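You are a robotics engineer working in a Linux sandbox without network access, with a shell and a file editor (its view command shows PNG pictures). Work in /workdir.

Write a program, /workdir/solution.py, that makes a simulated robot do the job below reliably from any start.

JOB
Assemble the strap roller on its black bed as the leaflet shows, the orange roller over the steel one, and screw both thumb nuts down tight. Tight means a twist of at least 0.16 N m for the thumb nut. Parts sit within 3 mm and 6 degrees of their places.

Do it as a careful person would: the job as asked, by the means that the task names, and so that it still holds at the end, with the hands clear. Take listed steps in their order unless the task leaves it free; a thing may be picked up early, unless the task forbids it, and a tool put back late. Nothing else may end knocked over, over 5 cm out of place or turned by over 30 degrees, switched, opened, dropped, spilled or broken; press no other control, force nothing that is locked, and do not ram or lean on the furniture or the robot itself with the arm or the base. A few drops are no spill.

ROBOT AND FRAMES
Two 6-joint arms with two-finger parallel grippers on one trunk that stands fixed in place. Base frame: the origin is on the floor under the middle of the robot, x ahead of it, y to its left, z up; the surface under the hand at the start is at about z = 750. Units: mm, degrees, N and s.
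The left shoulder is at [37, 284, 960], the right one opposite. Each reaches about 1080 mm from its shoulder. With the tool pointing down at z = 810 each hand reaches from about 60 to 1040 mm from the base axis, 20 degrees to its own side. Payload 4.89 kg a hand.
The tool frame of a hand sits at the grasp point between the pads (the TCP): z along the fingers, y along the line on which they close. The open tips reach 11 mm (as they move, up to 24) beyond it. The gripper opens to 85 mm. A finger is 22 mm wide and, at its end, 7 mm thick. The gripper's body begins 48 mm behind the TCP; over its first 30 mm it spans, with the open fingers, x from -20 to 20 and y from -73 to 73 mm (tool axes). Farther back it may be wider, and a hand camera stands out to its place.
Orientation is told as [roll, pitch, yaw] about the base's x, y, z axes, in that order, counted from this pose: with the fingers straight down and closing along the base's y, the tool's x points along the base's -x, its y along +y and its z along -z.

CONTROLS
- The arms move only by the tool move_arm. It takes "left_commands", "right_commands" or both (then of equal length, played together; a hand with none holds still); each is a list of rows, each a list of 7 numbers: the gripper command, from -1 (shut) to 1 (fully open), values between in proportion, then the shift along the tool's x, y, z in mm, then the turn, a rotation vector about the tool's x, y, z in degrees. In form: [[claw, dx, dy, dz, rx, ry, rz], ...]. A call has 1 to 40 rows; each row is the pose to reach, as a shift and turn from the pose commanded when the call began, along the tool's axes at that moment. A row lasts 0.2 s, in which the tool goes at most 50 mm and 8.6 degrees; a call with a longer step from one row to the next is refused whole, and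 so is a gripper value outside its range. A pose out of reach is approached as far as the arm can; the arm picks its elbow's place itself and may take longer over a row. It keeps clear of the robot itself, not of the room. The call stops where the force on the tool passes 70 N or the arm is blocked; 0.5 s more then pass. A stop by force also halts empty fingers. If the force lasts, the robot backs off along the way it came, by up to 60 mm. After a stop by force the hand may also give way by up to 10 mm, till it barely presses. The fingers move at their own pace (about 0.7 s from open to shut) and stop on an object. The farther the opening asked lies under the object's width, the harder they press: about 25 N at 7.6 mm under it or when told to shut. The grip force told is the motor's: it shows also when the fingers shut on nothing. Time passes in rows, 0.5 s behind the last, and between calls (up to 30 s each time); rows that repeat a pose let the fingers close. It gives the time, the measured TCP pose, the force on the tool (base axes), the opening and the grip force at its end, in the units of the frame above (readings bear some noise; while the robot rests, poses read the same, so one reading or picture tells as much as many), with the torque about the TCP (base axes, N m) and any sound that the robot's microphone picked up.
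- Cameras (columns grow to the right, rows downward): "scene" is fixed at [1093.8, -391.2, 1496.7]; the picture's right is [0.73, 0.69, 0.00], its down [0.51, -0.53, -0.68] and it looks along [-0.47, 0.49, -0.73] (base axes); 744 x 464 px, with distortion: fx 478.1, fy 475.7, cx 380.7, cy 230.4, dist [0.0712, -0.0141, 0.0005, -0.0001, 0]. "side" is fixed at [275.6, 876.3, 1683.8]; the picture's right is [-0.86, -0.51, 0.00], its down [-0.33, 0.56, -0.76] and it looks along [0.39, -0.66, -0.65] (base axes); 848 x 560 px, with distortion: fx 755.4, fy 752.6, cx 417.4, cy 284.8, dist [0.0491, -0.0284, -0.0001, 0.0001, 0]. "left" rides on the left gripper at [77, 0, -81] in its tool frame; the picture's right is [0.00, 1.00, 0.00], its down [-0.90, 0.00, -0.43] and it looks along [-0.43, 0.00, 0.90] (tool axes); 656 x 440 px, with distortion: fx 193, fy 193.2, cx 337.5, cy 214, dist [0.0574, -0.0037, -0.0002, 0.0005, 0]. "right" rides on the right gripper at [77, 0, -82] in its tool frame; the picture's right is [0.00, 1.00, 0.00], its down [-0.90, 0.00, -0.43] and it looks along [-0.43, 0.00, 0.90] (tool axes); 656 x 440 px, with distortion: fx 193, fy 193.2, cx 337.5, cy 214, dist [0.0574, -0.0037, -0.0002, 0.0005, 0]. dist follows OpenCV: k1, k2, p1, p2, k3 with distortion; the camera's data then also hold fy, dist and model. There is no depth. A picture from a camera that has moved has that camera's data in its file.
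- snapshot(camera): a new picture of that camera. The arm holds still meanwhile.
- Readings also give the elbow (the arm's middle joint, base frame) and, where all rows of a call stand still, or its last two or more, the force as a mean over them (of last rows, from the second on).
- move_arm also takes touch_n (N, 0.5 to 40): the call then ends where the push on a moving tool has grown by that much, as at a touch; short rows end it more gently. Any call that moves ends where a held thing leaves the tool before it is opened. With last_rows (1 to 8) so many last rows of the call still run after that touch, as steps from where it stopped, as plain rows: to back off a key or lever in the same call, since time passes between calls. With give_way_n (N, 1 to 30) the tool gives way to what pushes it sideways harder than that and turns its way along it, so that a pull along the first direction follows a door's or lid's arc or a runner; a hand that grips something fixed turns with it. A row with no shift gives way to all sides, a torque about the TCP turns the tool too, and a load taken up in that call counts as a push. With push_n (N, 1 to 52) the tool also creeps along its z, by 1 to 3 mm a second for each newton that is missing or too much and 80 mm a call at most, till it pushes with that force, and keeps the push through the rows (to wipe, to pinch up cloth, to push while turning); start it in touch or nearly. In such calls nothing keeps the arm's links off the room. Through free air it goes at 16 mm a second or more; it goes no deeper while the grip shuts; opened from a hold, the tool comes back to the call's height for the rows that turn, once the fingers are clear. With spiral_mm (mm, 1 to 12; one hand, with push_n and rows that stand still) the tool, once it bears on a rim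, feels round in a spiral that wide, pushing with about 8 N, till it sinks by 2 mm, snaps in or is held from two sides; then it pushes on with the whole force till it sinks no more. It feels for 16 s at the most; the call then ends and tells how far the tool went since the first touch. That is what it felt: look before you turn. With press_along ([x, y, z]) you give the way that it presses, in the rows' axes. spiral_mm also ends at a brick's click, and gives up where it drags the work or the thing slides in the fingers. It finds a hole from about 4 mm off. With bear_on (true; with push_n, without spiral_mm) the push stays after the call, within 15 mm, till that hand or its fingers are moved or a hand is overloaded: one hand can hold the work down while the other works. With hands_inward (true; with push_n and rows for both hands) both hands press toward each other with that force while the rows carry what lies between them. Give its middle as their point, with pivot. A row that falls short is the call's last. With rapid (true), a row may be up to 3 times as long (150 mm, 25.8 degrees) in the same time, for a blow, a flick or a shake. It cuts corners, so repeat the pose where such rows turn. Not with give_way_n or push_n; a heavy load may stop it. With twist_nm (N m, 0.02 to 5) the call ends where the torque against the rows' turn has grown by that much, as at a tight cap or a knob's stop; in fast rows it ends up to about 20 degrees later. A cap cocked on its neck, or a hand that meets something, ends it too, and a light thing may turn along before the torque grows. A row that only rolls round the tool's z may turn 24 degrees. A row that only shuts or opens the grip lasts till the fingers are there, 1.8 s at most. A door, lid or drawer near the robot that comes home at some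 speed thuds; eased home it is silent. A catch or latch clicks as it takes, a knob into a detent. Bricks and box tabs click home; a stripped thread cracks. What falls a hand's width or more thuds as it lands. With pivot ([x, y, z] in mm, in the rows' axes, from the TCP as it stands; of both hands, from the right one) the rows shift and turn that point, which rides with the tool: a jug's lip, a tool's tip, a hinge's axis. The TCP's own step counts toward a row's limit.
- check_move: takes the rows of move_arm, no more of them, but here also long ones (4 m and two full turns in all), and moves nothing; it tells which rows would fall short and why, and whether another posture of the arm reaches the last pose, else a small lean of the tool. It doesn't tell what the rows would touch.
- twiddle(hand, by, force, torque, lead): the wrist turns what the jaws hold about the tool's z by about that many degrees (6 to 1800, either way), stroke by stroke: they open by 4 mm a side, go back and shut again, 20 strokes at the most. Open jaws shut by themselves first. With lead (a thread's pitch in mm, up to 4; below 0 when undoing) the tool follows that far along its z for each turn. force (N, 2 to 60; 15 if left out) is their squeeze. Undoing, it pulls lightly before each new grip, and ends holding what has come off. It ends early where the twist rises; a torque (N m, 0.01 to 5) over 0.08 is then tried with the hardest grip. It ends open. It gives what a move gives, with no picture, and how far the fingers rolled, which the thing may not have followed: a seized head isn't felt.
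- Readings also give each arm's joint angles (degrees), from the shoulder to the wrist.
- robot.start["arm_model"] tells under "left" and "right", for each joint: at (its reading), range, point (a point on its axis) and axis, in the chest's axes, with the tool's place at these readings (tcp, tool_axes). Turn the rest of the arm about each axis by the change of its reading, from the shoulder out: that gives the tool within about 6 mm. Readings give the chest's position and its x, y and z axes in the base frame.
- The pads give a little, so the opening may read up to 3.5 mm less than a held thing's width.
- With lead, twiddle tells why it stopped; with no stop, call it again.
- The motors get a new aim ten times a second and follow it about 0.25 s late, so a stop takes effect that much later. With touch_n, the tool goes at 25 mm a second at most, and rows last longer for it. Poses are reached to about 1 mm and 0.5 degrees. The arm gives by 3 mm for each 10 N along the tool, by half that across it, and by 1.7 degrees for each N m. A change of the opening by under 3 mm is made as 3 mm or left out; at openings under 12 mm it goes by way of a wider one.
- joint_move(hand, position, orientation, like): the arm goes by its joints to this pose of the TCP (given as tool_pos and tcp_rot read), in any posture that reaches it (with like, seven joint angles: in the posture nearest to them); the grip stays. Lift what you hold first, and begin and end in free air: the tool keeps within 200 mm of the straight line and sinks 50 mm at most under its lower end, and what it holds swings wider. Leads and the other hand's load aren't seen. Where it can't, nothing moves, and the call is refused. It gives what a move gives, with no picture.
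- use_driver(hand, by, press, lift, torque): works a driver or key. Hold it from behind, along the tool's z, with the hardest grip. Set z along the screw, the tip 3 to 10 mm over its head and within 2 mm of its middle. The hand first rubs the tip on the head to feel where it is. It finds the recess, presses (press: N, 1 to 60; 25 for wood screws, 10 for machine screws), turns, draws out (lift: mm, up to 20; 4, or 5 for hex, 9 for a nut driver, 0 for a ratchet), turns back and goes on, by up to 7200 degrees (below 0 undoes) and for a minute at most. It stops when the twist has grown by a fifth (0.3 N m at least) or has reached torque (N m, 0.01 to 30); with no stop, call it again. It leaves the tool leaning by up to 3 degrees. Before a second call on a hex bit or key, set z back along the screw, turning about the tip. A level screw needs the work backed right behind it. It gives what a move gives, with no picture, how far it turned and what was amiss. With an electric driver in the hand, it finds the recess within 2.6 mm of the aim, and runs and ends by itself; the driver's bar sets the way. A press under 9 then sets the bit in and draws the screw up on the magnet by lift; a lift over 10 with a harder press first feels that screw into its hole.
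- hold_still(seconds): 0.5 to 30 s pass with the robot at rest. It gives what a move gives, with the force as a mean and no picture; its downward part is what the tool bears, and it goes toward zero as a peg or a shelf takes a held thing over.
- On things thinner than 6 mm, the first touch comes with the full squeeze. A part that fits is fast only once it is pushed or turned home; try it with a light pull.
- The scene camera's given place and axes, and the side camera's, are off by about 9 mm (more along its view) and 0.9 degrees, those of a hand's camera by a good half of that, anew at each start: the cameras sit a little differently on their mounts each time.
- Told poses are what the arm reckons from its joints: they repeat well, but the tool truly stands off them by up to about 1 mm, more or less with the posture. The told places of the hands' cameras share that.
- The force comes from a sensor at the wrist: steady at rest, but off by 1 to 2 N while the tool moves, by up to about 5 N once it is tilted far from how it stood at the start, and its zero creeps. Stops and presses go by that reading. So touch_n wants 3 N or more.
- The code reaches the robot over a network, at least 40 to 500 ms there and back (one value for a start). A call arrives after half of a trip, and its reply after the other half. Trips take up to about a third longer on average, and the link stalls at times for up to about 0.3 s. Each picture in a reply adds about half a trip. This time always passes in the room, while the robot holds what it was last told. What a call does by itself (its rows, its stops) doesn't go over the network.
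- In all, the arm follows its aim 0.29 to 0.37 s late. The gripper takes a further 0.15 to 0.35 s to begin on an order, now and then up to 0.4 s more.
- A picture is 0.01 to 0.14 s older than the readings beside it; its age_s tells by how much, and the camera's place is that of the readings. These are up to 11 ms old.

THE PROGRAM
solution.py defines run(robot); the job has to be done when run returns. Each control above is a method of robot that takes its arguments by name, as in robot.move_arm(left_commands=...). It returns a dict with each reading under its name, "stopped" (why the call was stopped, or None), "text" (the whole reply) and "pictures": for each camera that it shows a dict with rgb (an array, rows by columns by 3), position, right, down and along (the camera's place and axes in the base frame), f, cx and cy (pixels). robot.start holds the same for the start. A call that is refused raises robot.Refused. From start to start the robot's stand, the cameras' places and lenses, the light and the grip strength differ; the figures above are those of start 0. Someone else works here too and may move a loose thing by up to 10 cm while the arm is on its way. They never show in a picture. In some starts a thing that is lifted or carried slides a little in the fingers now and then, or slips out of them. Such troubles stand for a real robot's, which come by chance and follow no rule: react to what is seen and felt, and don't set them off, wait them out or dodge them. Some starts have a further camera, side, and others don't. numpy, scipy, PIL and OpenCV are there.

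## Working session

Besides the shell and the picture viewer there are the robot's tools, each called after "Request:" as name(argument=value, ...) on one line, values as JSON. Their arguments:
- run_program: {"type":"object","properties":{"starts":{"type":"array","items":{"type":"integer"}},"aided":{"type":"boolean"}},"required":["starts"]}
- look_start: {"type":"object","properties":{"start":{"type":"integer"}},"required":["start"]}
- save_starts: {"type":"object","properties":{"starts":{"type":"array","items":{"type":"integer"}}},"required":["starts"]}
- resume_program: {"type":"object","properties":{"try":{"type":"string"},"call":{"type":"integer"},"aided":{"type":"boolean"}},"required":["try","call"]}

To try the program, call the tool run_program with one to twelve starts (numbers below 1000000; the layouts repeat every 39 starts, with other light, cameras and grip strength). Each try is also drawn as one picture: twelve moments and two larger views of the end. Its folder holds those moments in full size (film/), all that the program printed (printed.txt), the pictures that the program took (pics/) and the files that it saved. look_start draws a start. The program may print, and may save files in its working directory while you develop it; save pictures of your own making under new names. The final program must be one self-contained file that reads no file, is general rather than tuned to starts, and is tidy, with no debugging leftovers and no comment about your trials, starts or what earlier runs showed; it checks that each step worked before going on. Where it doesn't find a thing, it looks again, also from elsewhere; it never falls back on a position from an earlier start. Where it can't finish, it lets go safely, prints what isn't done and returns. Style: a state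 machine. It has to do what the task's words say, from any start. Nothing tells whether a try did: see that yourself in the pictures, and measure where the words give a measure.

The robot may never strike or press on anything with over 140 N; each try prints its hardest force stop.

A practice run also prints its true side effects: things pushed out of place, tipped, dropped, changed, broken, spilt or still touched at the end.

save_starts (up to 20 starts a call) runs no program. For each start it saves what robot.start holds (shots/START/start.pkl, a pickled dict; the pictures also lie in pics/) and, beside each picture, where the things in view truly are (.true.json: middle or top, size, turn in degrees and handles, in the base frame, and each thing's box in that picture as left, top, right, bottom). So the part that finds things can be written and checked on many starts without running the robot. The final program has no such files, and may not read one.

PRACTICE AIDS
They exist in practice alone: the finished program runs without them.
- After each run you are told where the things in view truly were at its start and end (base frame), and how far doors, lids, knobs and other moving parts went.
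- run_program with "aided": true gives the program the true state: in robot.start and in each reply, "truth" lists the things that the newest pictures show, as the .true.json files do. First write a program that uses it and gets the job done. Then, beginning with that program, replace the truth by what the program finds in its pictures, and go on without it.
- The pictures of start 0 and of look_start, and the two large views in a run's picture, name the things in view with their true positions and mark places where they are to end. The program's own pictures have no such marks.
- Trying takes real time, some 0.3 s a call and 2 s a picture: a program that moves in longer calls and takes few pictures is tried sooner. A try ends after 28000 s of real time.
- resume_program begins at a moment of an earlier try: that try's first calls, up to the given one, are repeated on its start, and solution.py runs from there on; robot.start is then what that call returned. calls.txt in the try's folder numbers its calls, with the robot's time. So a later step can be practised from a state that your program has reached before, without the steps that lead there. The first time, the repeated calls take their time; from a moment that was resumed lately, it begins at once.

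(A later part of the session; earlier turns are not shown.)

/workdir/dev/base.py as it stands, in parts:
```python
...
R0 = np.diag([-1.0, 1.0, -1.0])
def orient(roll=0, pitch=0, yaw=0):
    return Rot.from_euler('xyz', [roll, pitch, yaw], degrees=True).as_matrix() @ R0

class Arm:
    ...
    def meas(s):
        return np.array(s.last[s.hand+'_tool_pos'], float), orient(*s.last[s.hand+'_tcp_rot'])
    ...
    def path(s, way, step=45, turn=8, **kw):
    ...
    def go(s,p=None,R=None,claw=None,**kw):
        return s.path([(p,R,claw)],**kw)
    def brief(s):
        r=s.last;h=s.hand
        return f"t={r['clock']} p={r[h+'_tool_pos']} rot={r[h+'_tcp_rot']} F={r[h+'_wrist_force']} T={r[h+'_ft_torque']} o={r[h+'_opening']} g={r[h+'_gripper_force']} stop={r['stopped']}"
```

View /workdir/v/a.png

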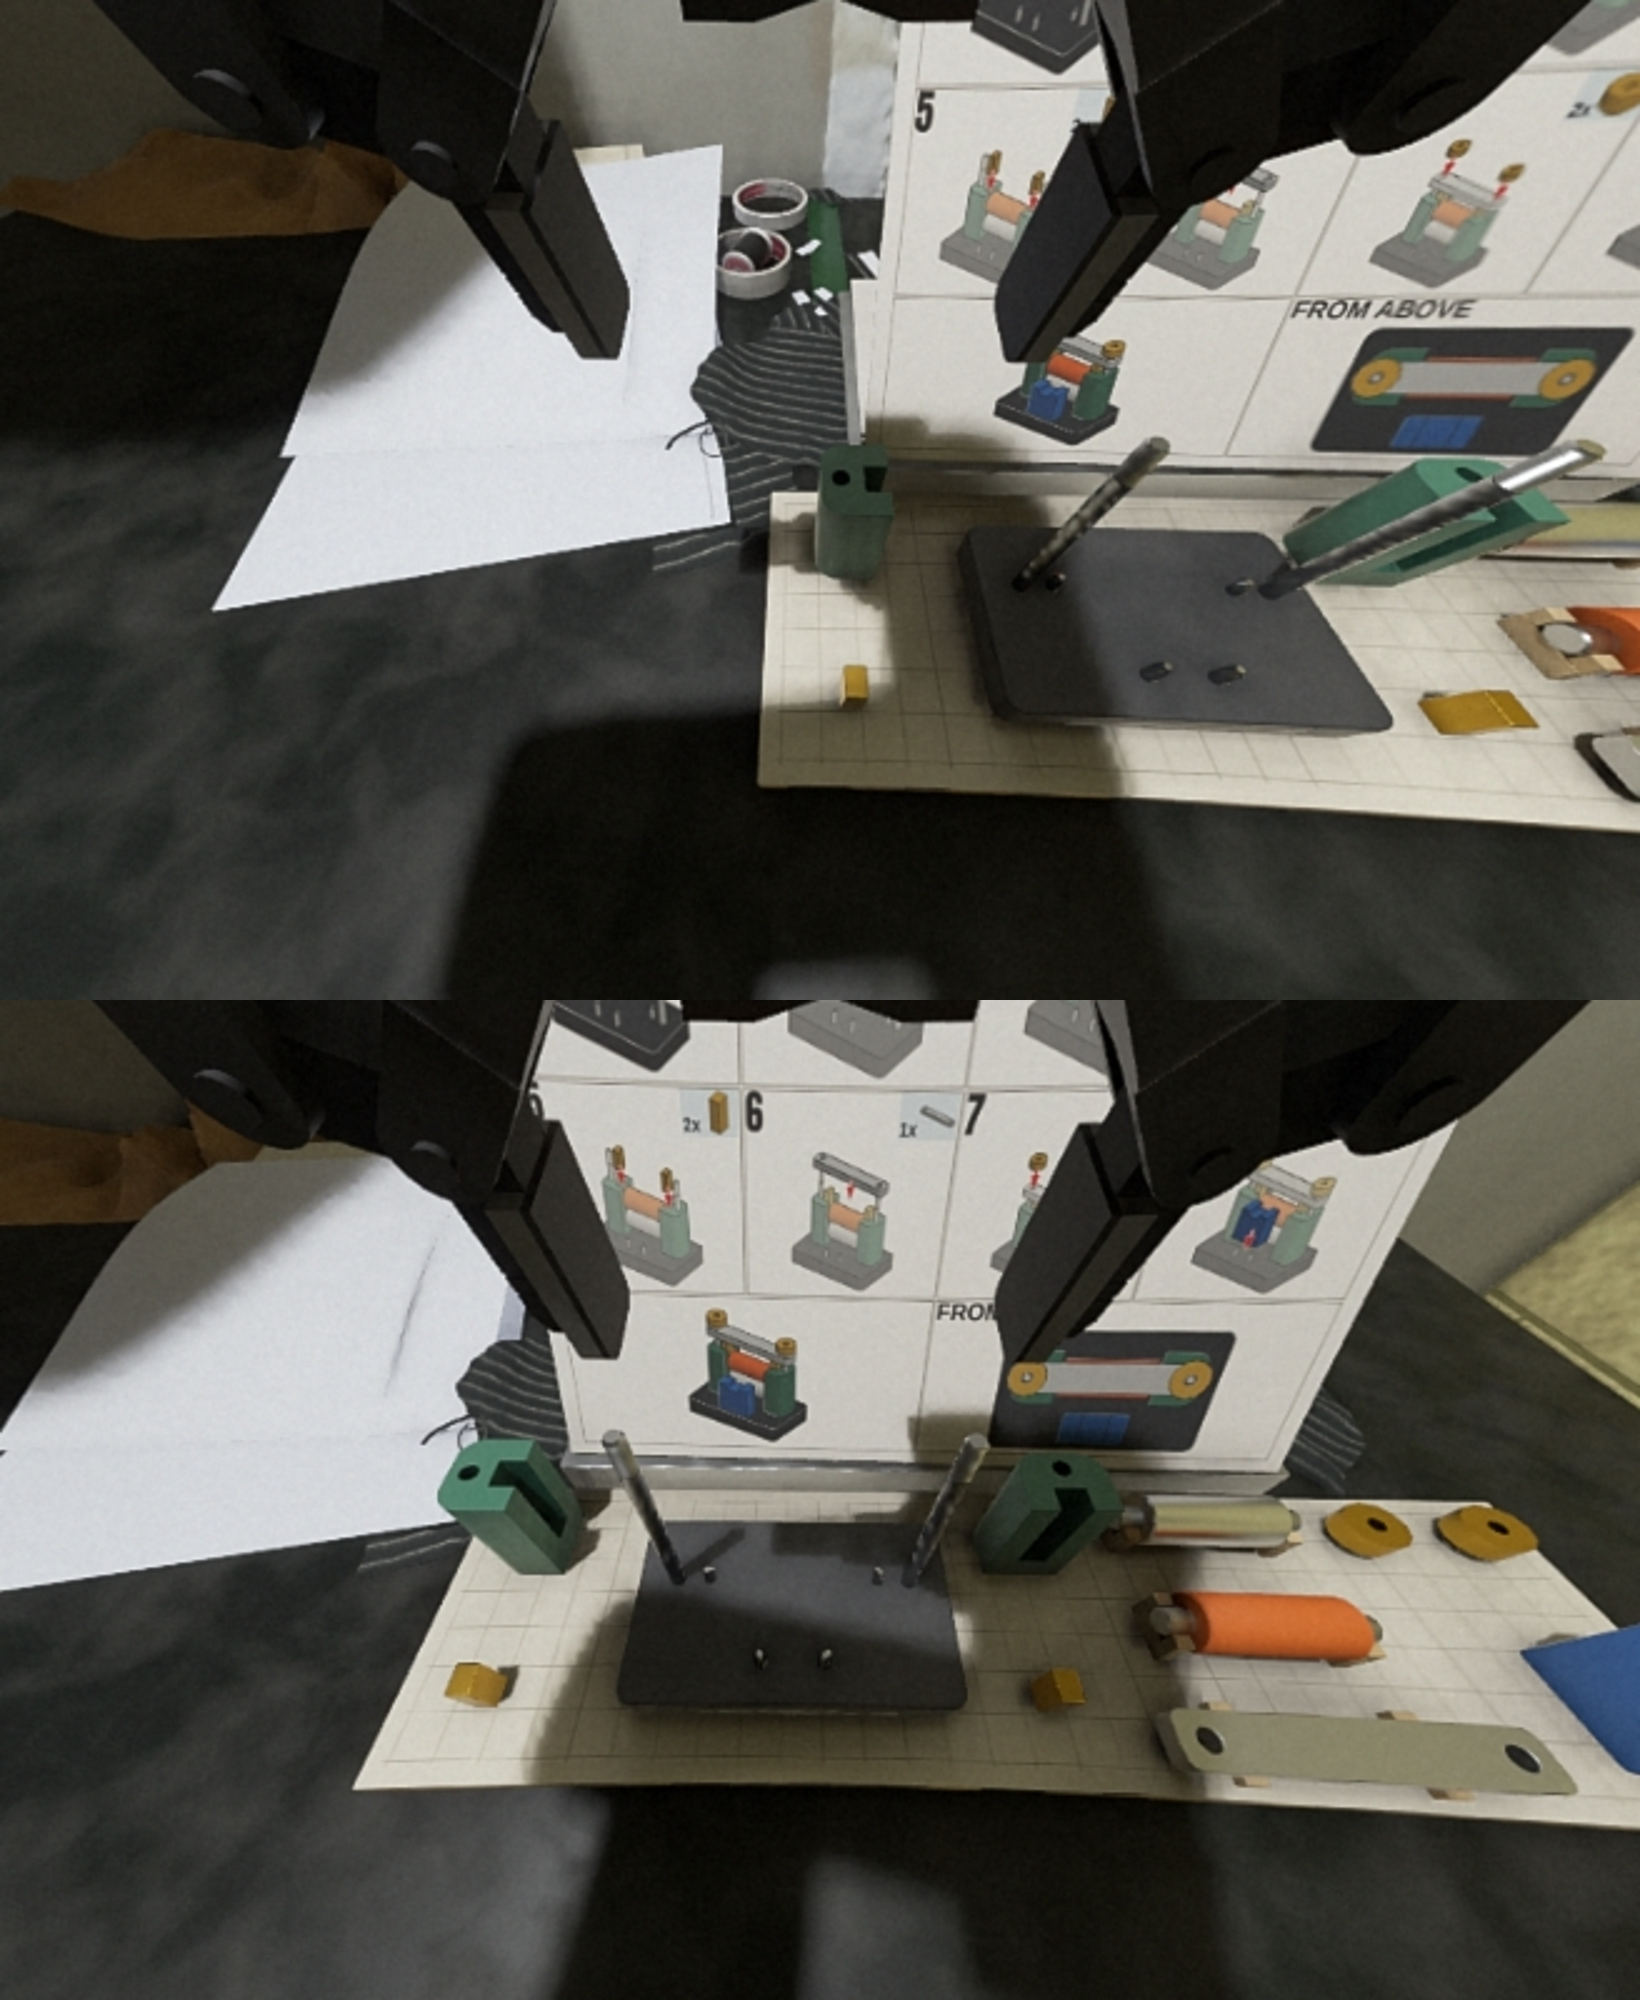

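```bash
cd /workdir; python3 - <<'EOF'
import pickle,numpy as np,cv2
from PIL import Image
out=[]
for s in range(39):
    st=pickle.load(open(f'shots/{s}/start.pkl','rb'))
    for c in ('scene','side'):
        P=st['pictures'][c]
        for h in('left','right'):
            p=np.array(st[h+'_tool_pos'])+[0,0,80]-P['position']
            z=p@P['along'];u=P['f']*(p@P['right'])/z+P['cx'];v=P['f']*(p@P['down'])/z+P['cy']
            H,W=P['rgb'].shape[:2]; r=P['f']/z*125
            if z>0 and r<u<W-r and r<v<H-r:
                el=-p[2]/np.linalg.norm(p)
                out.append((el,s,c,h,int(u),int(v),int(r),np.round(p)))
out.sort(key=lambda o:o[0])
ims=[]
for o in out[:12]:
    print(o)
    st=pickle.load(open(f'shots/{o[1]}/start.pkl','rb')); im=st['pictures'][o[2]]['rgb']
    u,v,r=o[4:7]
    c=im[v-r:v+r,u-r:u+r].astype(float)/255
    ims.append(cv2.resize((c**0.6*255).astype(np.uint8),(450,450),interpolation=cv2.INTER_CUBIC))
Image.fromarray(np.vstack([np.hstack(ims[i:i+4]) for i in (0,4,8)])).save('v/a.png')
EOF
```

```text
(np.float64(0.2970723109227456), 28, 'side', 'right', 621, 104, 84, array([  336., -1080.,  -352.]))
(np.float64(0.3387893255506483), 36, 'scene', 'right', 597, 96, 67, array([  483., -1056.,  -418.]))
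(np.float64(0.3539204047346672), 25, 'side', 'right', 590, 138, 60, array([  643., -1368.,  -572.]))
(np.float64(0.3913882887718857), 10, 'scene', 'right', 216, 129, 106, array([-445.,  361., -244.]))
(np.float64(0.40884203736921737), 36, 'scene', 'left', 364, 131, 94, array([ 545., -518., -337.]))
(np.float64(0.4216180718122577), 16, 'scene', 'left', 375, 136, 89, array([ 406., -676., -367.]))
(np.float64(0.43040531567869383), 28, 'side', 'left', 485, 208, 114, array([ 342., -670., -359.]))
(np.float64(0.44538346971326936), 0, 'side', 'right', 617, 112, 84, array([  263., -1032.,  -530.]))
(np.float64(0.4459108226891362), 25, 'side', 'left', 432, 208, 78, array([ 659., -859., -539.]))
(np.float64(0.4567195049537274), 11, 'side', 'right', 330, 242, 188, array([  82.,  416., -218.]))
(np.float64(0.4655469396019253), 9, 'scene', 'left', 234, 123, 70, array([ 458.,  904., -533.]))
(np.float64(0.47826662773318696), 26, 'side', 'left', 487, 186, 111, array([ 386., -648., -411.]))
```

View /workdir/v/a.png

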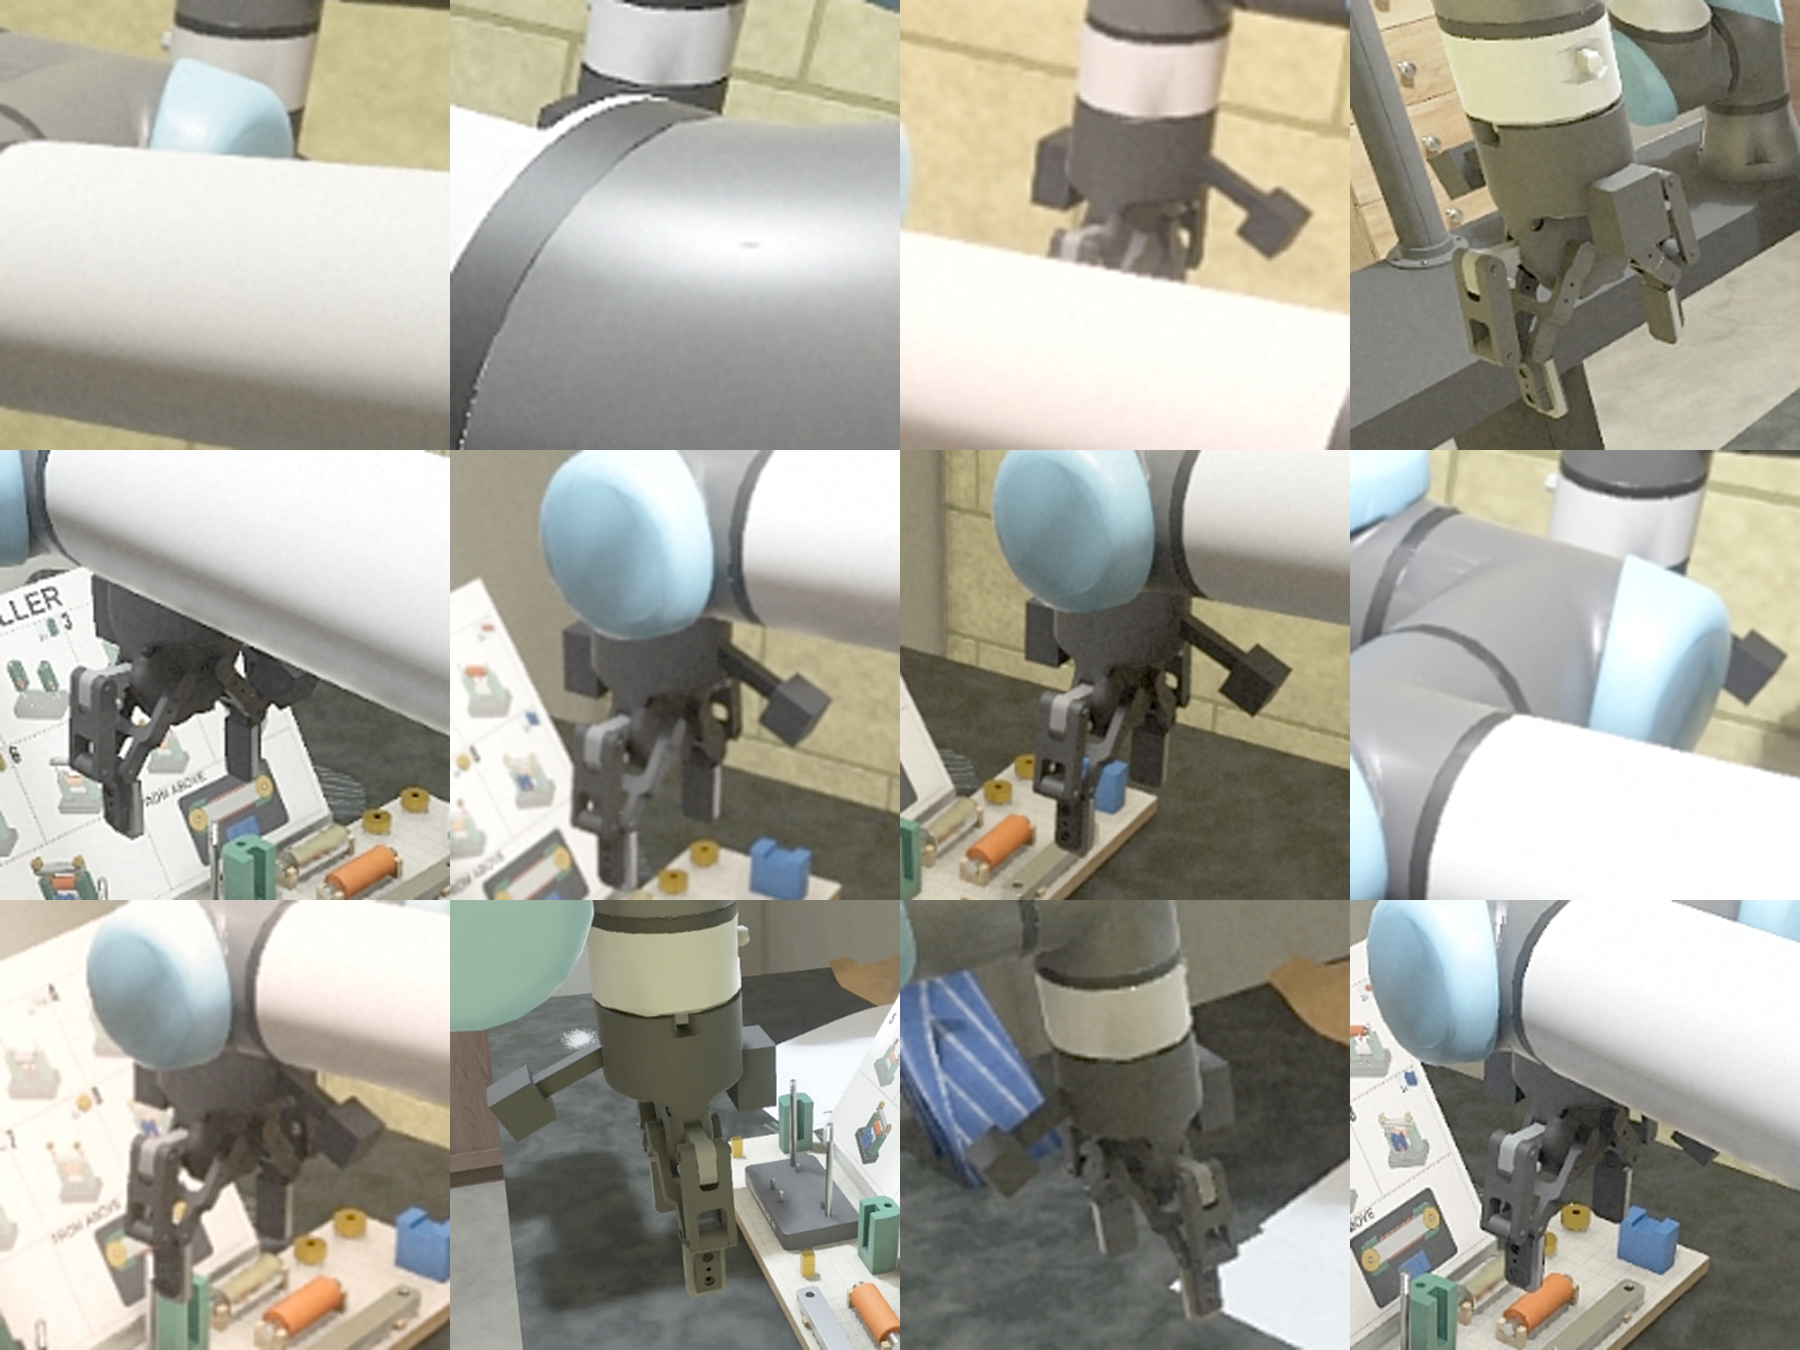

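```bash
cd /workdir; cat >> dev/base.py <<'EOF'

# closed-form elbow/wrist test for the UR-like arm
def arm_solution(hand, p, R):
    """returns (stretch fraction: distance shoulder->wrist1, wrist roll reading)"""
    sg = 1 if hand == 'left' else -1
    c = np.asarray(p, float) - 242.0*R[:, 2] - np.array([60, 420*sg, 960.0])
    rho = np.hypot(c[0], c[1])
    az = np.arctan2(c[1], c[0]) + sg*np.arcsin(134.0/rho)
    lat = np.array([-np.sin(az), np.cos(az), 0])
    a = np.cross(R[:, 2], lat); a /= np.linalg.norm(a)
    w = c - 100.0*a
    d = np.linalg.norm(w - (w@lat)*lat)
    roll = np.degrees(np.arctan2(-R[:, 1]@a, -R[:, 0]@a))
    return d, roll*sg
def elbow(d):
    return np.degrees(np.arccos(np.clip((d*d-425**2-392**2)/(2*425*392),-1,1)))
EOF
python3 - <<'EOF'
exec(open('dev/base.py').read())
for h,p,o,true in [('left',[561,200.6,1101.8],[0,0,0],(90.3,9.5)),('right',[538.4,-155.6,1074.1],[0,0,0],(93.9,14.8)),('right',[499.4,-399.7,1100.5],[0.2,0,0],(105,-15.2)),('left',[977.8,81.1,1065.9],[-.2,-28.9,0],0)]:
    d,r=arm_solution(h,p,orient(*o)); print(h,d,elbow(d),r,true)
lay=[(760,155),(860,105),(760,55),(810,155),(810,105),(860,5),(810,55),(760,105)]
pts={'chL':(45,150,850),'chR':(45,-132,850),'padL':(-37,150,810),'padR':(-37,-127,810),'steel':(57,-235,805),'rub':(-3,-235,805),'bridge':(-55,-245,805),'guide':(-30,-380,825),'nut1':(57,-330,800),'nut2':(57,-390,800),'studL':(14,62,946),'studR':(14,-62,946),'chLhi':(14,55,980),'chRhi':(14,-55,980),'mid':(14,0,900),'midhi':(14,0,945),'gd':(-25,0,860)}
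print(' '*10,' '.join(f'{k:>8}' for k in pts))
for b in lay:
    print(b,' '.join('%4d/%3d'%tuple(817-arm_solution(h,[b[0]+v[0],b[1]+v[1],v[2]],R0)[0] for h in('left','right')) for v in pts.values()))
EOF
```

```text
left 576.5680588571703 90.31954316026972 9.467825778673154 (90.3, 9.5)
right 558.2478104963263 93.89753312198027 14.737606880821547 (93.9, 14.8)
right 498.0821570237563 104.99370861904816 -15.202745181838603 (105, -15.2)
left 816.8478856600004 2.213110105657775 12.324372065655616 0
                chL      chR     padL     padR    steel      rub   bridge    guide     nut1     nut2    studL    studR    chLhi    chRhi      mid    midhi       gd
(760, 155)  161/-123   71/ 49  250/-61  152/122   14/ 92   64/147  100/198  -10/222  -40/127  -78/144  146/-60  105/ 14  132/-65   96/  0  142/-10  128/-21  188/ 27
(860, 105)   55/-165  -39/-15  141/-97   39/ 61  -96/ 17  -46/ 74   -9/126 -117/136 -150/ 44 -187/ 55   40/-106   -2/-40   28/-111   -9/-53   33/-61   21/-71   77/-21
(760, 55)  140/-56   20/ 95  225/ 10   96/173  -44/128    2/186   34/238  -82/243 -105/152 -147/161  114/  1   60/ 67  100/ -4   53/ 53  102/ 48   90/ 36  146/ 88
(810, 155)  112/-159   27/  6  200/-95  108/ 79  -27/ 46   23/101   60/153  -46/174  -80/ 79 -117/ 95  100/-97   61/-24   87/-102   53/-38   96/-49   83/-59  141/-10
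(810, 105)  103/-126    4/ 29  190/-60   83/105  -54/ 64   -5/121   29/173  -81/185 -110/ 93 -149/105   86/-67   41/  1   73/-72   33/-12   78/-20   66/-31  123/ 19
(860, 5)   30/-105  -90/ 21  114/-33  -14/102 -154/ 44 -106/103  -73/156 -187/148 -213/ 60 -254/ 65    7/-52  -47/  3   -5/-58  -53/ -9   -7/-11  -18/-22   35/ 30
(810, 55)   92/-94  -21/ 50  177/-26   55/128  -83/ 80  -36/138   -2/191 -116/193 -143/103 -183/111   70/-38   18/ 25   56/-43   11/ 11   58/  6   46/ -4  102/ 47
(760, 105)  152/-89   47/ 73  239/-24  125/149  -13/112   34/168   68/220  -45/234  -72/141 -112/154  132/-28   84/ 42  118/-34   76/ 27  123/ 19  110/  8  168/ 59
```

```bash
cd /workdir; cat >> dev/base.py <<'EOF'

def rz(a): return Rot.from_euler('z',a,degrees=True).as_matrix()
def box(lo,hi,R=np.eye(3),p=np.zeros(3)):
    lo,hi=np.array(lo,float),np.array(hi,float)
    return (R@((lo+hi)/2)+p, R, (hi-lo)/2)
def tip(w): return 11+np.sqrt(57.5**2-(w/2-5.5)**2)-44
def link(a,b,hx,hy):
    a,b=np.array([0,*a],float),np.array([0,*b],float); z=(b-a)/np.linalg.norm(b-a); x=np.array([1.,0,0])
    return ((a+b)/2,np.column_stack([x,np.cross(z,x),z]),np.array([hx,hy,np.linalg.norm(b-a)/2]))
def hand_boxes(w):
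    t=tip(w); f=(85-w)/85; B=[]
    for s in(1,-1):
        B.append(box([-11,min(s*w/2,s*(w/2+7.5)),t-38],[11,max(s*w/2,s*(w/2+7.5)),t]))
        B.append(box([-13.5,min(s*(w/2+1),s*(w/2+16)),t-50],[13.5,max(s*(w/2+1),s*(w/2+16)),t-35]))
        B.append(link((s*(w/2+8),t-40),(s*(w/2+28),t-52),13.5,7))
        B.append(link((s*(w/2+25),t-46),(s*(62-7*f),-93+24*f),14,7.5))
        B.append(link((s*13,-77),(s*(w/2+7.7),t-42),19.5,6))
    B.append(box([-20,-45,-100],[20,45,-62]))
    B.append(box([-38,-38,-290],[38,38,-80]))
    B.append(box([-60,-24,-132],[-35,24,-78]))
    Rc=Rot.from_euler('y',-25.5,degrees=True).as_matrix()
    B.append((np.array([83.,0,-94]),Rc,np.array([16.,16,16])))
    B.append(box([35,-8,-130],[80,8,-95]))
    return B
def stack(B): return tuple(np.array([b[i] for b in B]) for i in range(3))
def moved(S,p,R): return (S[0]@R.T+p, R@S[1], S[2])
def gaps(A,B):
    d=B[0][None]-A[0][:,None]
    a=np.broadcast_to(A[1].transpose(0,2,1)[:,None],d.shape+(3,)); b=np.broadcast_to(B[1].transpose(0,2,1)[None],d.shape+(3,))
    c=np.cross(a[:,:,:,None],b[:,:,None]).reshape(d.shape[:2]+(9,3)); n=np.linalg.norm(c,axis=-1,keepdims=True)
    c=np.where(n>1e-4,c/np.maximum(n,1e-4),a[:,:,:1])
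    ax=np.concatenate([a,b,c],2)
    s=np.abs((ax*d[:,:,None]).sum(-1))-(np.abs(ax@A[1][:,None])*A[2][:,None,None]).sum(-1)-(np.abs(ax@B[1][None])*B[2][None,:,None]).sum(-1)
    return s.max(-1)
def world0(b):
    o=np.array([b[0],b[1],0.]);B=[]
    def add(c,s): B.append((o+c,np.eye(3),np.array(s)/2))
    add([45,150,811],[42,34,74]);add([45,-132,811],[34,42,74]);add([-37,150,788],[14,11,28]);add([-37,-127,788],[14,11,28])
    add([57,-235,791],[34,100,34]);add([-3,-235,791],[34,100,34]);add([-55,-245,784],[36,148,20]);add([-30,-380,797],[52,26,47])
    add([57,-330,782],[30,30,17]);add([57,-390,782],[30,30,17]);add([0,0,784],[96,164,20]);add([14,62,846],[12,12,144]);add([14,-62,846],[12,12,144])
    add([0,0,724],[2000,2000,100])
    u=np.array([0.588,0,0.809]);n=np.array([-0.809,0,0.588])
    B.append((o+[177,-75,932]-n*48,np.column_stack([u,[0,1,0],n]),np.array([170,210,50.])))
    return stack(B)
EOF
cat dev/base.py > solution.py; cat >> solution.py <<'EOF'

def plan_views(b):
    W=world0(b); H=stack(hand_boxes(85)); cam=np.array([77,0,-81.]); al=np.array([-.4312,0,.9023]); dn=np.array([-.9023,0,-.4312])
    T={'left':[('chL',[45,150,830]),('padL',[-37,150,790]),('studL',[14,62,905]),('pinL',[14,55,800]),('bed',[-10,0,795]),('studR',[14,-62,905]),('padR',[-37,-127,790])],
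       'right':[('chR',[45,-132,830]),('steel',[57,-235,793]),('rub',[-3,-235,793]),('rubend',[-3,-190,793]),('bridge',[-55,-190,790]),('bridge2',[-55,-300,790]),('nut',[57,-330,785]),('nut2',[57,-390,785]),('guide',[-30,-380,805])]}
    out=[]
    for h in T:
        for name,t in T[h]:
            t=np.array(t,float)+[b[0],b[1],0]
            for pitch,yaw in [(20,0),(-25,0),(0,-70),(-20,70)] :
                R=rz(yaw)@orient(0,pitch,0)
                for d in range(85,260,5):
                    ray=al-0.35*dn; ray/=np.linalg.norm(ray)
                    p=t-R@(cam+ray*d)
                    if gaps(moved(H,p,R),W).min()>12 and gaps(moved(H,p+[0,0,30],R),W).min()>12 and arm_solution(h,p,R)[0]<805 and arm_solution(h,[p[0],p[1],max(p[2],980)],R)[0]<812:
                        out.append((h,name,p,R,d)); break
    return out,W,H
def run(robot):
    A={'left':Arm(robot,'left'),'right':Arm(robot,'right')}
    b=[t for t in robot.start['truth'] if t['name']=='roller bed'][0]['centre']
    V,W,H=plan_views(b)
    shots=[]
    A['right'].go([500,-500,1100])
    cur='left'
    for h,name,p,R,d in V:
        a=A[h]
        if h!=cur:
            A[cur].path([([*A[cur].p[:2],1020],None,None),([500,500,1100],R0,None)]); cur=h
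        def free(way):
            p0,Ra=a.p,a.R
            for q,Q,_ in way:
                for f in np.linspace(0,1,12):
                    if gaps(moved(H,p0+(np.array(q)-p0)*f,Ra@Rot.from_rotvec(Rot.from_matrix(Ra.T@Q).as_rotvec()*f).as_matrix()),W).min()<9: return False
                p0,Ra=np.array(q),Q
            return True
        for up in (0,30,60,100,140,180):
            z=min(a.p[2],p[2])+up
            way=[([*a.p[:2],max(z,a.p[2])],a.R,None),([*p[:2],max(z,p[2])],R,None),(p,R,None)]
            if free(way): break
        else:
            print('skip',name); continue
        a.path(way)
        m=a.meas(); err=m[0]-p
        print(name,d,np.round(err,1),a.brief())
        if np.linalg.norm(err)>5: a.p,a.R=m
        r=robot.snapshot(camera=h); a.last=r; shots.append((h,name,r['pictures'][h],a.meas()))
    pickle.dump(shots,open('shots.pkl','wb'))
EOF
python3 -c "
exec(open('solution.py').read())
V,_,_=plan_views((760,55))
print(len(V),[(v[1],v[4]) for v in V])"
```

```text
50 [('chL', 100), ('chL', 195), ('chL', 85), ('padL', 155), ('padL', 135), ('padL', 155), ('padL', 150), ('studL', 85), ('studL', 85), ('studL', 85), ('pinL', 145), ('pinL', 135), ('pinL', 145), ('bed', 210), ('bed', 155), ('bed', 120), ('studR', 85), ('studR', 85), ('padR', 170), ('padR', 165), ('padR', 150), ('chR', 100), ('chR', 140), ('chR', 175), ('steel', 135), ('steel', 190), ('steel', 160), ('rub', 100), ('rub', 120), ('rub', 105), ('rubend', 145), ('rubend', 120), ('rubend', 140), ('bridge', 105), ('bridge', 125), ('bridge', 105), ('bridge2', 155), ('bridge2', 105), ('bridge2', 90), ('bridge2', 105), ('nut', 140), ('nut', 115), ('nut', 145), ('nut2', 85), ('nut2', 95), ('nut2', 90), ('guide', 120), ('guide', 85), ('guide', 95), ('guide', 85)]
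```

Request:
run_program(starts=[18], aided=true)

```text
start 18: the program crashed; ended at 5 s after 3 calls; force stops 0; side effects: none; picture: runs/004_start18/film.png
truly, at the start (base frame, mm): slotted cheek middle [805.0, 205.0, 811.0], turned 90.0 degrees; brass pressure pad middle [723.0, 205.0, 788.0], turned -90.0 degrees; slotted cheek middle [805.0, -77.0, 811.0], turned 0.0 degrees; brass pressure pad middle [723.0, -72.0, 788.0], turned -90.0 degrees; steel roller middle [817.0, -180.0, 793.0], turned -166.0 degrees; rubber roller middle [757.0, -180.0, 793.0], turned -166.0 degrees; bridge bar middle [705.0, -190.0, 788.0], turned -90.0 degrees; strap guide middle [730.0, -325.0, 797.0], turned 0.0 degrees; thumb nut middle [817.0, -275.0, 782.0], turned -90.0 degrees; thumb nut middle [817.0, -335.0, 782.0], turned -90.0 degrees; roller bed middle [760.0, 55.0, 846.0], turned -90.0 degrees; cream project board middle [858.0, -60.0, 774.0], turned -90.0 degrees; narrow cloth offcut middle [865.0, 271.0, 751.0], its own corners [[795.0, 325.0, 751.0], [849.0, 222.0, 752.0], [932.0, 251.0, 750.0], [934.0, 305.0, 762.0]], 100% lying open
truly, at the end (base frame, mm): slotted cheek middle [805.0, 205.0, 811.0], turned 90.0 degrees; brass pressure pad middle [723.0, 205.0, 788.0], turned -90.0 degrees; slotted cheek middle [805.0, -77.0, 811.0], turned 0.0 degrees; brass pressure pad middle [723.0, -72.0, 788.0], turned -90.0 degrees; steel roller middle [817.0, -180.0, 793.0], turned -166.0 degrees; rubber roller middle [757.0, -180.0, 793.0], turned -166.0 degrees; bridge bar middle [705.0, -190.0, 788.0], turned -90.0 degrees; strap guide middle [730.0, -325.0, 797.0], turned 0.0 degrees; thumb nut middle [817.0, -275.0, 782.0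], turned -90.0 degrees; thumb nut middle [817.0, -335.0, 782.0], turned -90.0 degrees; narrow cloth offcut middle [865.0, 271.0, 751.0], its own corners [[795.0, 325.0, 751.0], [849.0, 222.0, 752.0], [932.0, 251.0, 750.0], [934.0, 305.0, 762.0]], 100% lying open; curl of ravelled yarn middle [903.0, 297.0, 755.0], its own corners [[904.0, 309.0, 753.0], [890.0, 296.0, 751.0], [899.0, 286.0, 755.0], [921.0, 295.0, 760.0]], 100% lying open; large cloth offcut middle [965.0, 223.0, 754.0], its own corners [[919.0, 305.0, 761.0], [880.0, 200.0, 753.0], [1033.0, 114.0, 752.0], [1042.0, 260.0, 751.0]], 100% lying open; frayed cloth sliver middle [910.0, 318.0, 756.0], its own corners [[897.0, 331.0, 751.0], [916.0, 300.0, 761.0], [918.0, 305.0, 761.0], [906.0, 329.0, 754.0]], 100% lying open; roller bed middle [760.0, 55.0, 846.0], turned -90.0 degrees; small cloth snippet middle [1042.0, 232.0, 752.0], its own corners [[1013.0, 242.0, 750.0], [1012.0, 205.0, 753.0], [1067.0, 216.0, 753.0], [1059.0, 259.0, 750.0]], 100% lying open
chL 100 [ 0.3  0.4 -0. ] t=5.3 p=[857.4, 205.4, 874.6] rot=[0.2, -25.0, 0.1] F=[-0.1, -1.7, 1.4] T=[0.2, 0.05, 0.14] o=85.1 g=0.1 stop=None
Traceback (most recent call last):
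  File "solution.py", line 147, in run
    r=robot.snapshot(camera=h); a.last=r; shots.append((h,name,r['pictures'][h],a.meas()))
                                                                                ~~~~~~^^
  File "solution.py", line 16, in meas
    return np.array(s.last[s.hand+'_tool_pos'], float), orient(*s.last[s.hand+'_tcp_rot'])
                    ~~~~~~^^^^^^^^^^^^^^^^^^^^
KeyError: 'left_tool_pos'
```

```bash
cd /workdir; sed -i 's/r=robot.snapshot(camera=h); a.last=r;/r=robot.snapshot(camera=h);/' solution.py
```

```text
(no output)
```

Request:
run_program(starts=[18], aided=true)

```text
start 18: the program ran to its end; ended at 193 s after 102 calls; force stops 0; side effects: none; picture: runs/005_start18/film.png
truly, at the start (base frame, mm): slotted cheek middle [805.0, 205.0, 811.0], turned 90.0 degrees; brass pressure pad middle [723.0, 205.0, 788.0], turned -90.0 degrees; slotted cheek middle [805.0, -77.0, 811.0], turned 0.0 degrees; brass pressure pad middle [723.0, -72.0, 788.0], turned -90.0 degrees; steel roller middle [817.0, -180.0, 793.0], turned -166.0 degrees; rubber roller middle [757.0, -180.0, 793.0], turned -166.0 degrees; bridge bar middle [705.0, -190.0, 788.0], turned -90.0 degrees; strap guide middle [730.0, -325.0, 797.0], turned 0.0 degrees; thumb nut middle [817.0, -275.0, 782.0], turned -90.0 degrees; thumb nut middle [817.0, -335.0, 782.0], turned -90.0 degrees; roller bed middle [760.0, 55.0, 846.0], turned -90.0 degrees; cream project board middle [858.0, -60.0, 774.0], turned -90.0 degrees; narrow cloth offcut middle [865.0, 271.0, 751.0], its own corners [[795.0, 325.0, 751.0], [849.0, 222.0, 752.0], [932.0, 251.0, 750.0], [934.0, 305.0, 762.0]], 100% lying open
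truly, at the end (base frame, mm): slotted cheek middle [805.0, 205.0, 811.0], turned 90.0 degrees; brass pressure pad middle [723.0, 205.0, 788.0], turned -90.0 degrees; slotted cheek middle [805.0, -77.0, 811.0], turned 0.0 degrees; brass pressure pad middle [723.0, -72.0, 788.0], turned -90.0 degrees; steel roller middle [817.0, -180.0, 793.0], turned -166.0 degrees; rubber roller middle [757.0, -180.0, 793.0], turned -166.0 degrees; bridge bar middle [705.0, -190.0, 788.0], turned -90.0 degrees; strap guide middle [730.0, -325.0, 798.0], turned 0.0 degrees; thumb nut middle [817.0, -275.0, 782.0], turned -90.0 degrees; thumb nut middle [817.0, -335.0, 782.0], turned -90.0 degrees; slanted cloth offcut middle [939.0, -323.0, 751.0], its own corners [[932.0, -256.0, 753.0], [906.0, -360.0, 753.0], [1006.0, -364.0, 752.0], [972.0, -282.0, 750.0]], 100% lying open; cream project board middle [858.0, -60.0, 774.0], turned -90.0 degrees; peeled tape liner middle [981.0, -171.0, 752.0], its own corners [[979.0, -120.0, 753.0], [977.0, -223.0, 751.0], [984.0, -223.0, 753.0], [986.0, -120.0, 755.0]], 100% lying open; paper snip middle [1026.0, -348.0, 752.0], its own corners [[1018.0, -349.0, 752.0], [1020.0, -355.0, 753.0], [1033.0, -349.0, 753.0], [1033.0, -342.0, 752.0]], 100% lying open; wide cloth panel middle [1043.0, -224.0, 751.0], its own corners [[939.0, -145.0, 750.0], [1009.0, -364.0, 753.0], [1152.0, -301.0, 750.0], [1099.0, -99.0, 750.0]], 100% lying open; leaflet middle [937.0, -20.0, 932.0], turned -90.0 degrees
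0 stop=None
bridge 105 [-0.2 -0.5 -0.4] t=134.4 p=[754.3, -135.5, 838.5] rot=[0.1, -25.2, -0.1] F=[-0.2, 0.1, 0.7] T=[-0.02, 0.05, -0.01] o=85.1 g=0.0 stop=None
bridge 125 [ 0.1 -0.  -0.2] t=137.7 p=[726.8, -194.6, 833.1] rot=[0.0, -0.2, -69.9] F=[-0.2, 0.4, 0.0] T=[-0.04, -0.02, 0.01] o=85.1 g=0.0 stop=None
bridge 105 [ 0.4 -0.5 -0.5] t=142.6 p=[723.7, -85.1, 833.9] rot=[0.0, -19.8, 70.2] F=[0.5, -0.2, 0.9] T=[-0.01, 0.09, 0.03] o=85.1 g=0.0 stop=None
bridge2 155 [-0.3 -0.2  0.2] t=145.8 p=[786.2, -245.2, 838.3] rot=[-0.1, 20.1, 0.2] F=[-0.1, 0.4, 0.2] T=[-0.03, -0.01, 0.04] o=85.1 g=0.1 stop=None
bridge2 105 [ 0.1  0.2 -0.4] t=148.3 p=[754.6, -244.8, 838.5] rot=[0.0, -24.9, -0.2] F=[0.1, -0.1, 0.2] T=[0.02, 0.04, 0.0] o=85.1 g=0.2 stop=None
bridge2 90 [ 0.1  0.  -0.1] t=151.8 p=[728.1, -308.1, 798.4] rot=[0.0, 0.0, -70.2] F=[-0.2, -0.1, 0.5] T=[0.01, -0.04, 0.04] o=85.1 g=0.0 stop=None
bridge2 105 [-0.3 -0.1 -0.6] t=156.9 p=[723.0, -194.7, 833.8] rot=[0.1, -19.8, 70.0] F=[0.5, -0.2, 1.1] T=[-0.03, 0.08, 0.04] o=85.1 g=0.0 stop=None
nut 140 [-0.3 -0.2 -0.2] t=159.9 p=[848.1, -275.2, 863.6] rot=[0.0, -24.9, 0.1] F=[-0.3, 0.4, -0.1] T=[-0.07, -0.02, -0.05] o=85.1 g=0.0 stop=None
nut 115 [-0.6 -0.  -0.2] t=163.2 p=[838.5, -335.6, 818.1] rot=[0.0, 0.0, -70.1] F=[0.0, 0.3, 0.3] T=[-0.02, 0.01, 0.0] o=85.1 g=0.1 stop=None
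nut 145 [-0.2 -0.2 -0.8] t=168.1 p=[829.1, -241.4, 864.5] rot=[0.2, -19.9, 70.0] F=[0.2, -0.1, 0.2] T=[-0.01, 0.03, 0.01] o=85.1 g=0.1 stop=None
nut2 85 [-0.2 -0.6  0.2] t=171.2 p=[876.7, -335.6, 817.0] rot=[0.1, -25.2, 0.0] F=[-0.8, 0.0, 0.0] T=[-0.01, -0.07, 0.0] o=85.1 g=0.1 stop=None
nut2 95 [ 0.2 -0.5 -0.1] t=174.4 p=[840.0, -398.1, 798.3] rot=[-0.1, 0.0, -70.0] F=[-0.1, -0.2, 0.0] T=[0.07, 0.0, 0.03] o=85.1 g=0.0 stop=None
nut2 90 [-0.1 -0.3 -0.1] t=179.3 p=[837.5, -278.7, 815.8] rot=[-0.1, -19.9, 70.1] F=[0.2, 0.1, 0.0] T=[-0.02, 0.03, 0.0] o=85.1 g=0.1 stop=None
guide 120 [-0.6 -0.2 -0.6] t=182.6 p=[802.6, -325.2, 818.5] rot=[-0.1, 20.2, 0.1] F=[-0.3, 0.3, 0.7] T=[-0.01, -0.08, 0.05] o=85.1 g=0.0 stop=None
guide 85 [ 0.1 -0.3 -0.2] t=185.1 p=[790.0, -325.3, 836.6] rot=[0.0, -24.8, 0.1] F=[0.1, 0.1, -0.1] T=[-0.01, 0.02, -0.03] o=85.1 g=0.2 stop=None
guide 95 [-0.2  0.3 -0.1] t=188.3 p=[752.6, -387.3, 818.3] rot=[-0.2, -0.1, -70.1] F=[-0.2, 0.2, 0.4] T=[0.0, -0.01, 0.03] o=85.1 g=0.1 stop=None
guide 85 [-0.6  0.4 -0.4] t=193.2 p=[750.8, -265.9, 831.1] rot=[0.1, -19.8, 70.0] F=[0.1, -0.3, 0.4] T=[0.01, 0.01, 0.02] o=85.1 g=0.1 stop=None
```

```bash
cd /workdir; cat > dev/showshots.py <<'EOF'
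import pickle,sys,numpy as np,cv2
from PIL import Image
S=pickle.load(open(sys.argv[1],'rb')); idx=eval(sys.argv[2])
ims=[]
for i in idx:
    im=S[i][2]['rgb'][30:270,200:475][::-1,::-1].astype(float)/255
    im=cv2.resize((im**0.75*255).astype(np.uint8),None,fx=2.2,fy=2.2,interpolation=cv2.INTER_CUBIC)
    cv2.putText(im,f'{i} {S[i][1]}',(5,20),0,.7,(255,0,0),2); ims.append(im)
while len(ims)%3: ims.append(ims[0]*0)
Image.fromarray(np.vstack([np.hstack(ims[i:i+3]) for i in range(0,len(ims),3)])).save(sys.argv[3])
EOF
python3 dev/showshots.py runs/005_start18/shots.pkl "[0,2,4,7,8,10,12,15,21]" v/a.png; python3 dev/showshots.py runs/005_start18/shots.pkl "[24,27,28,33,38,43,45,47,49]" v/b.png
```

```text
(no output)
```

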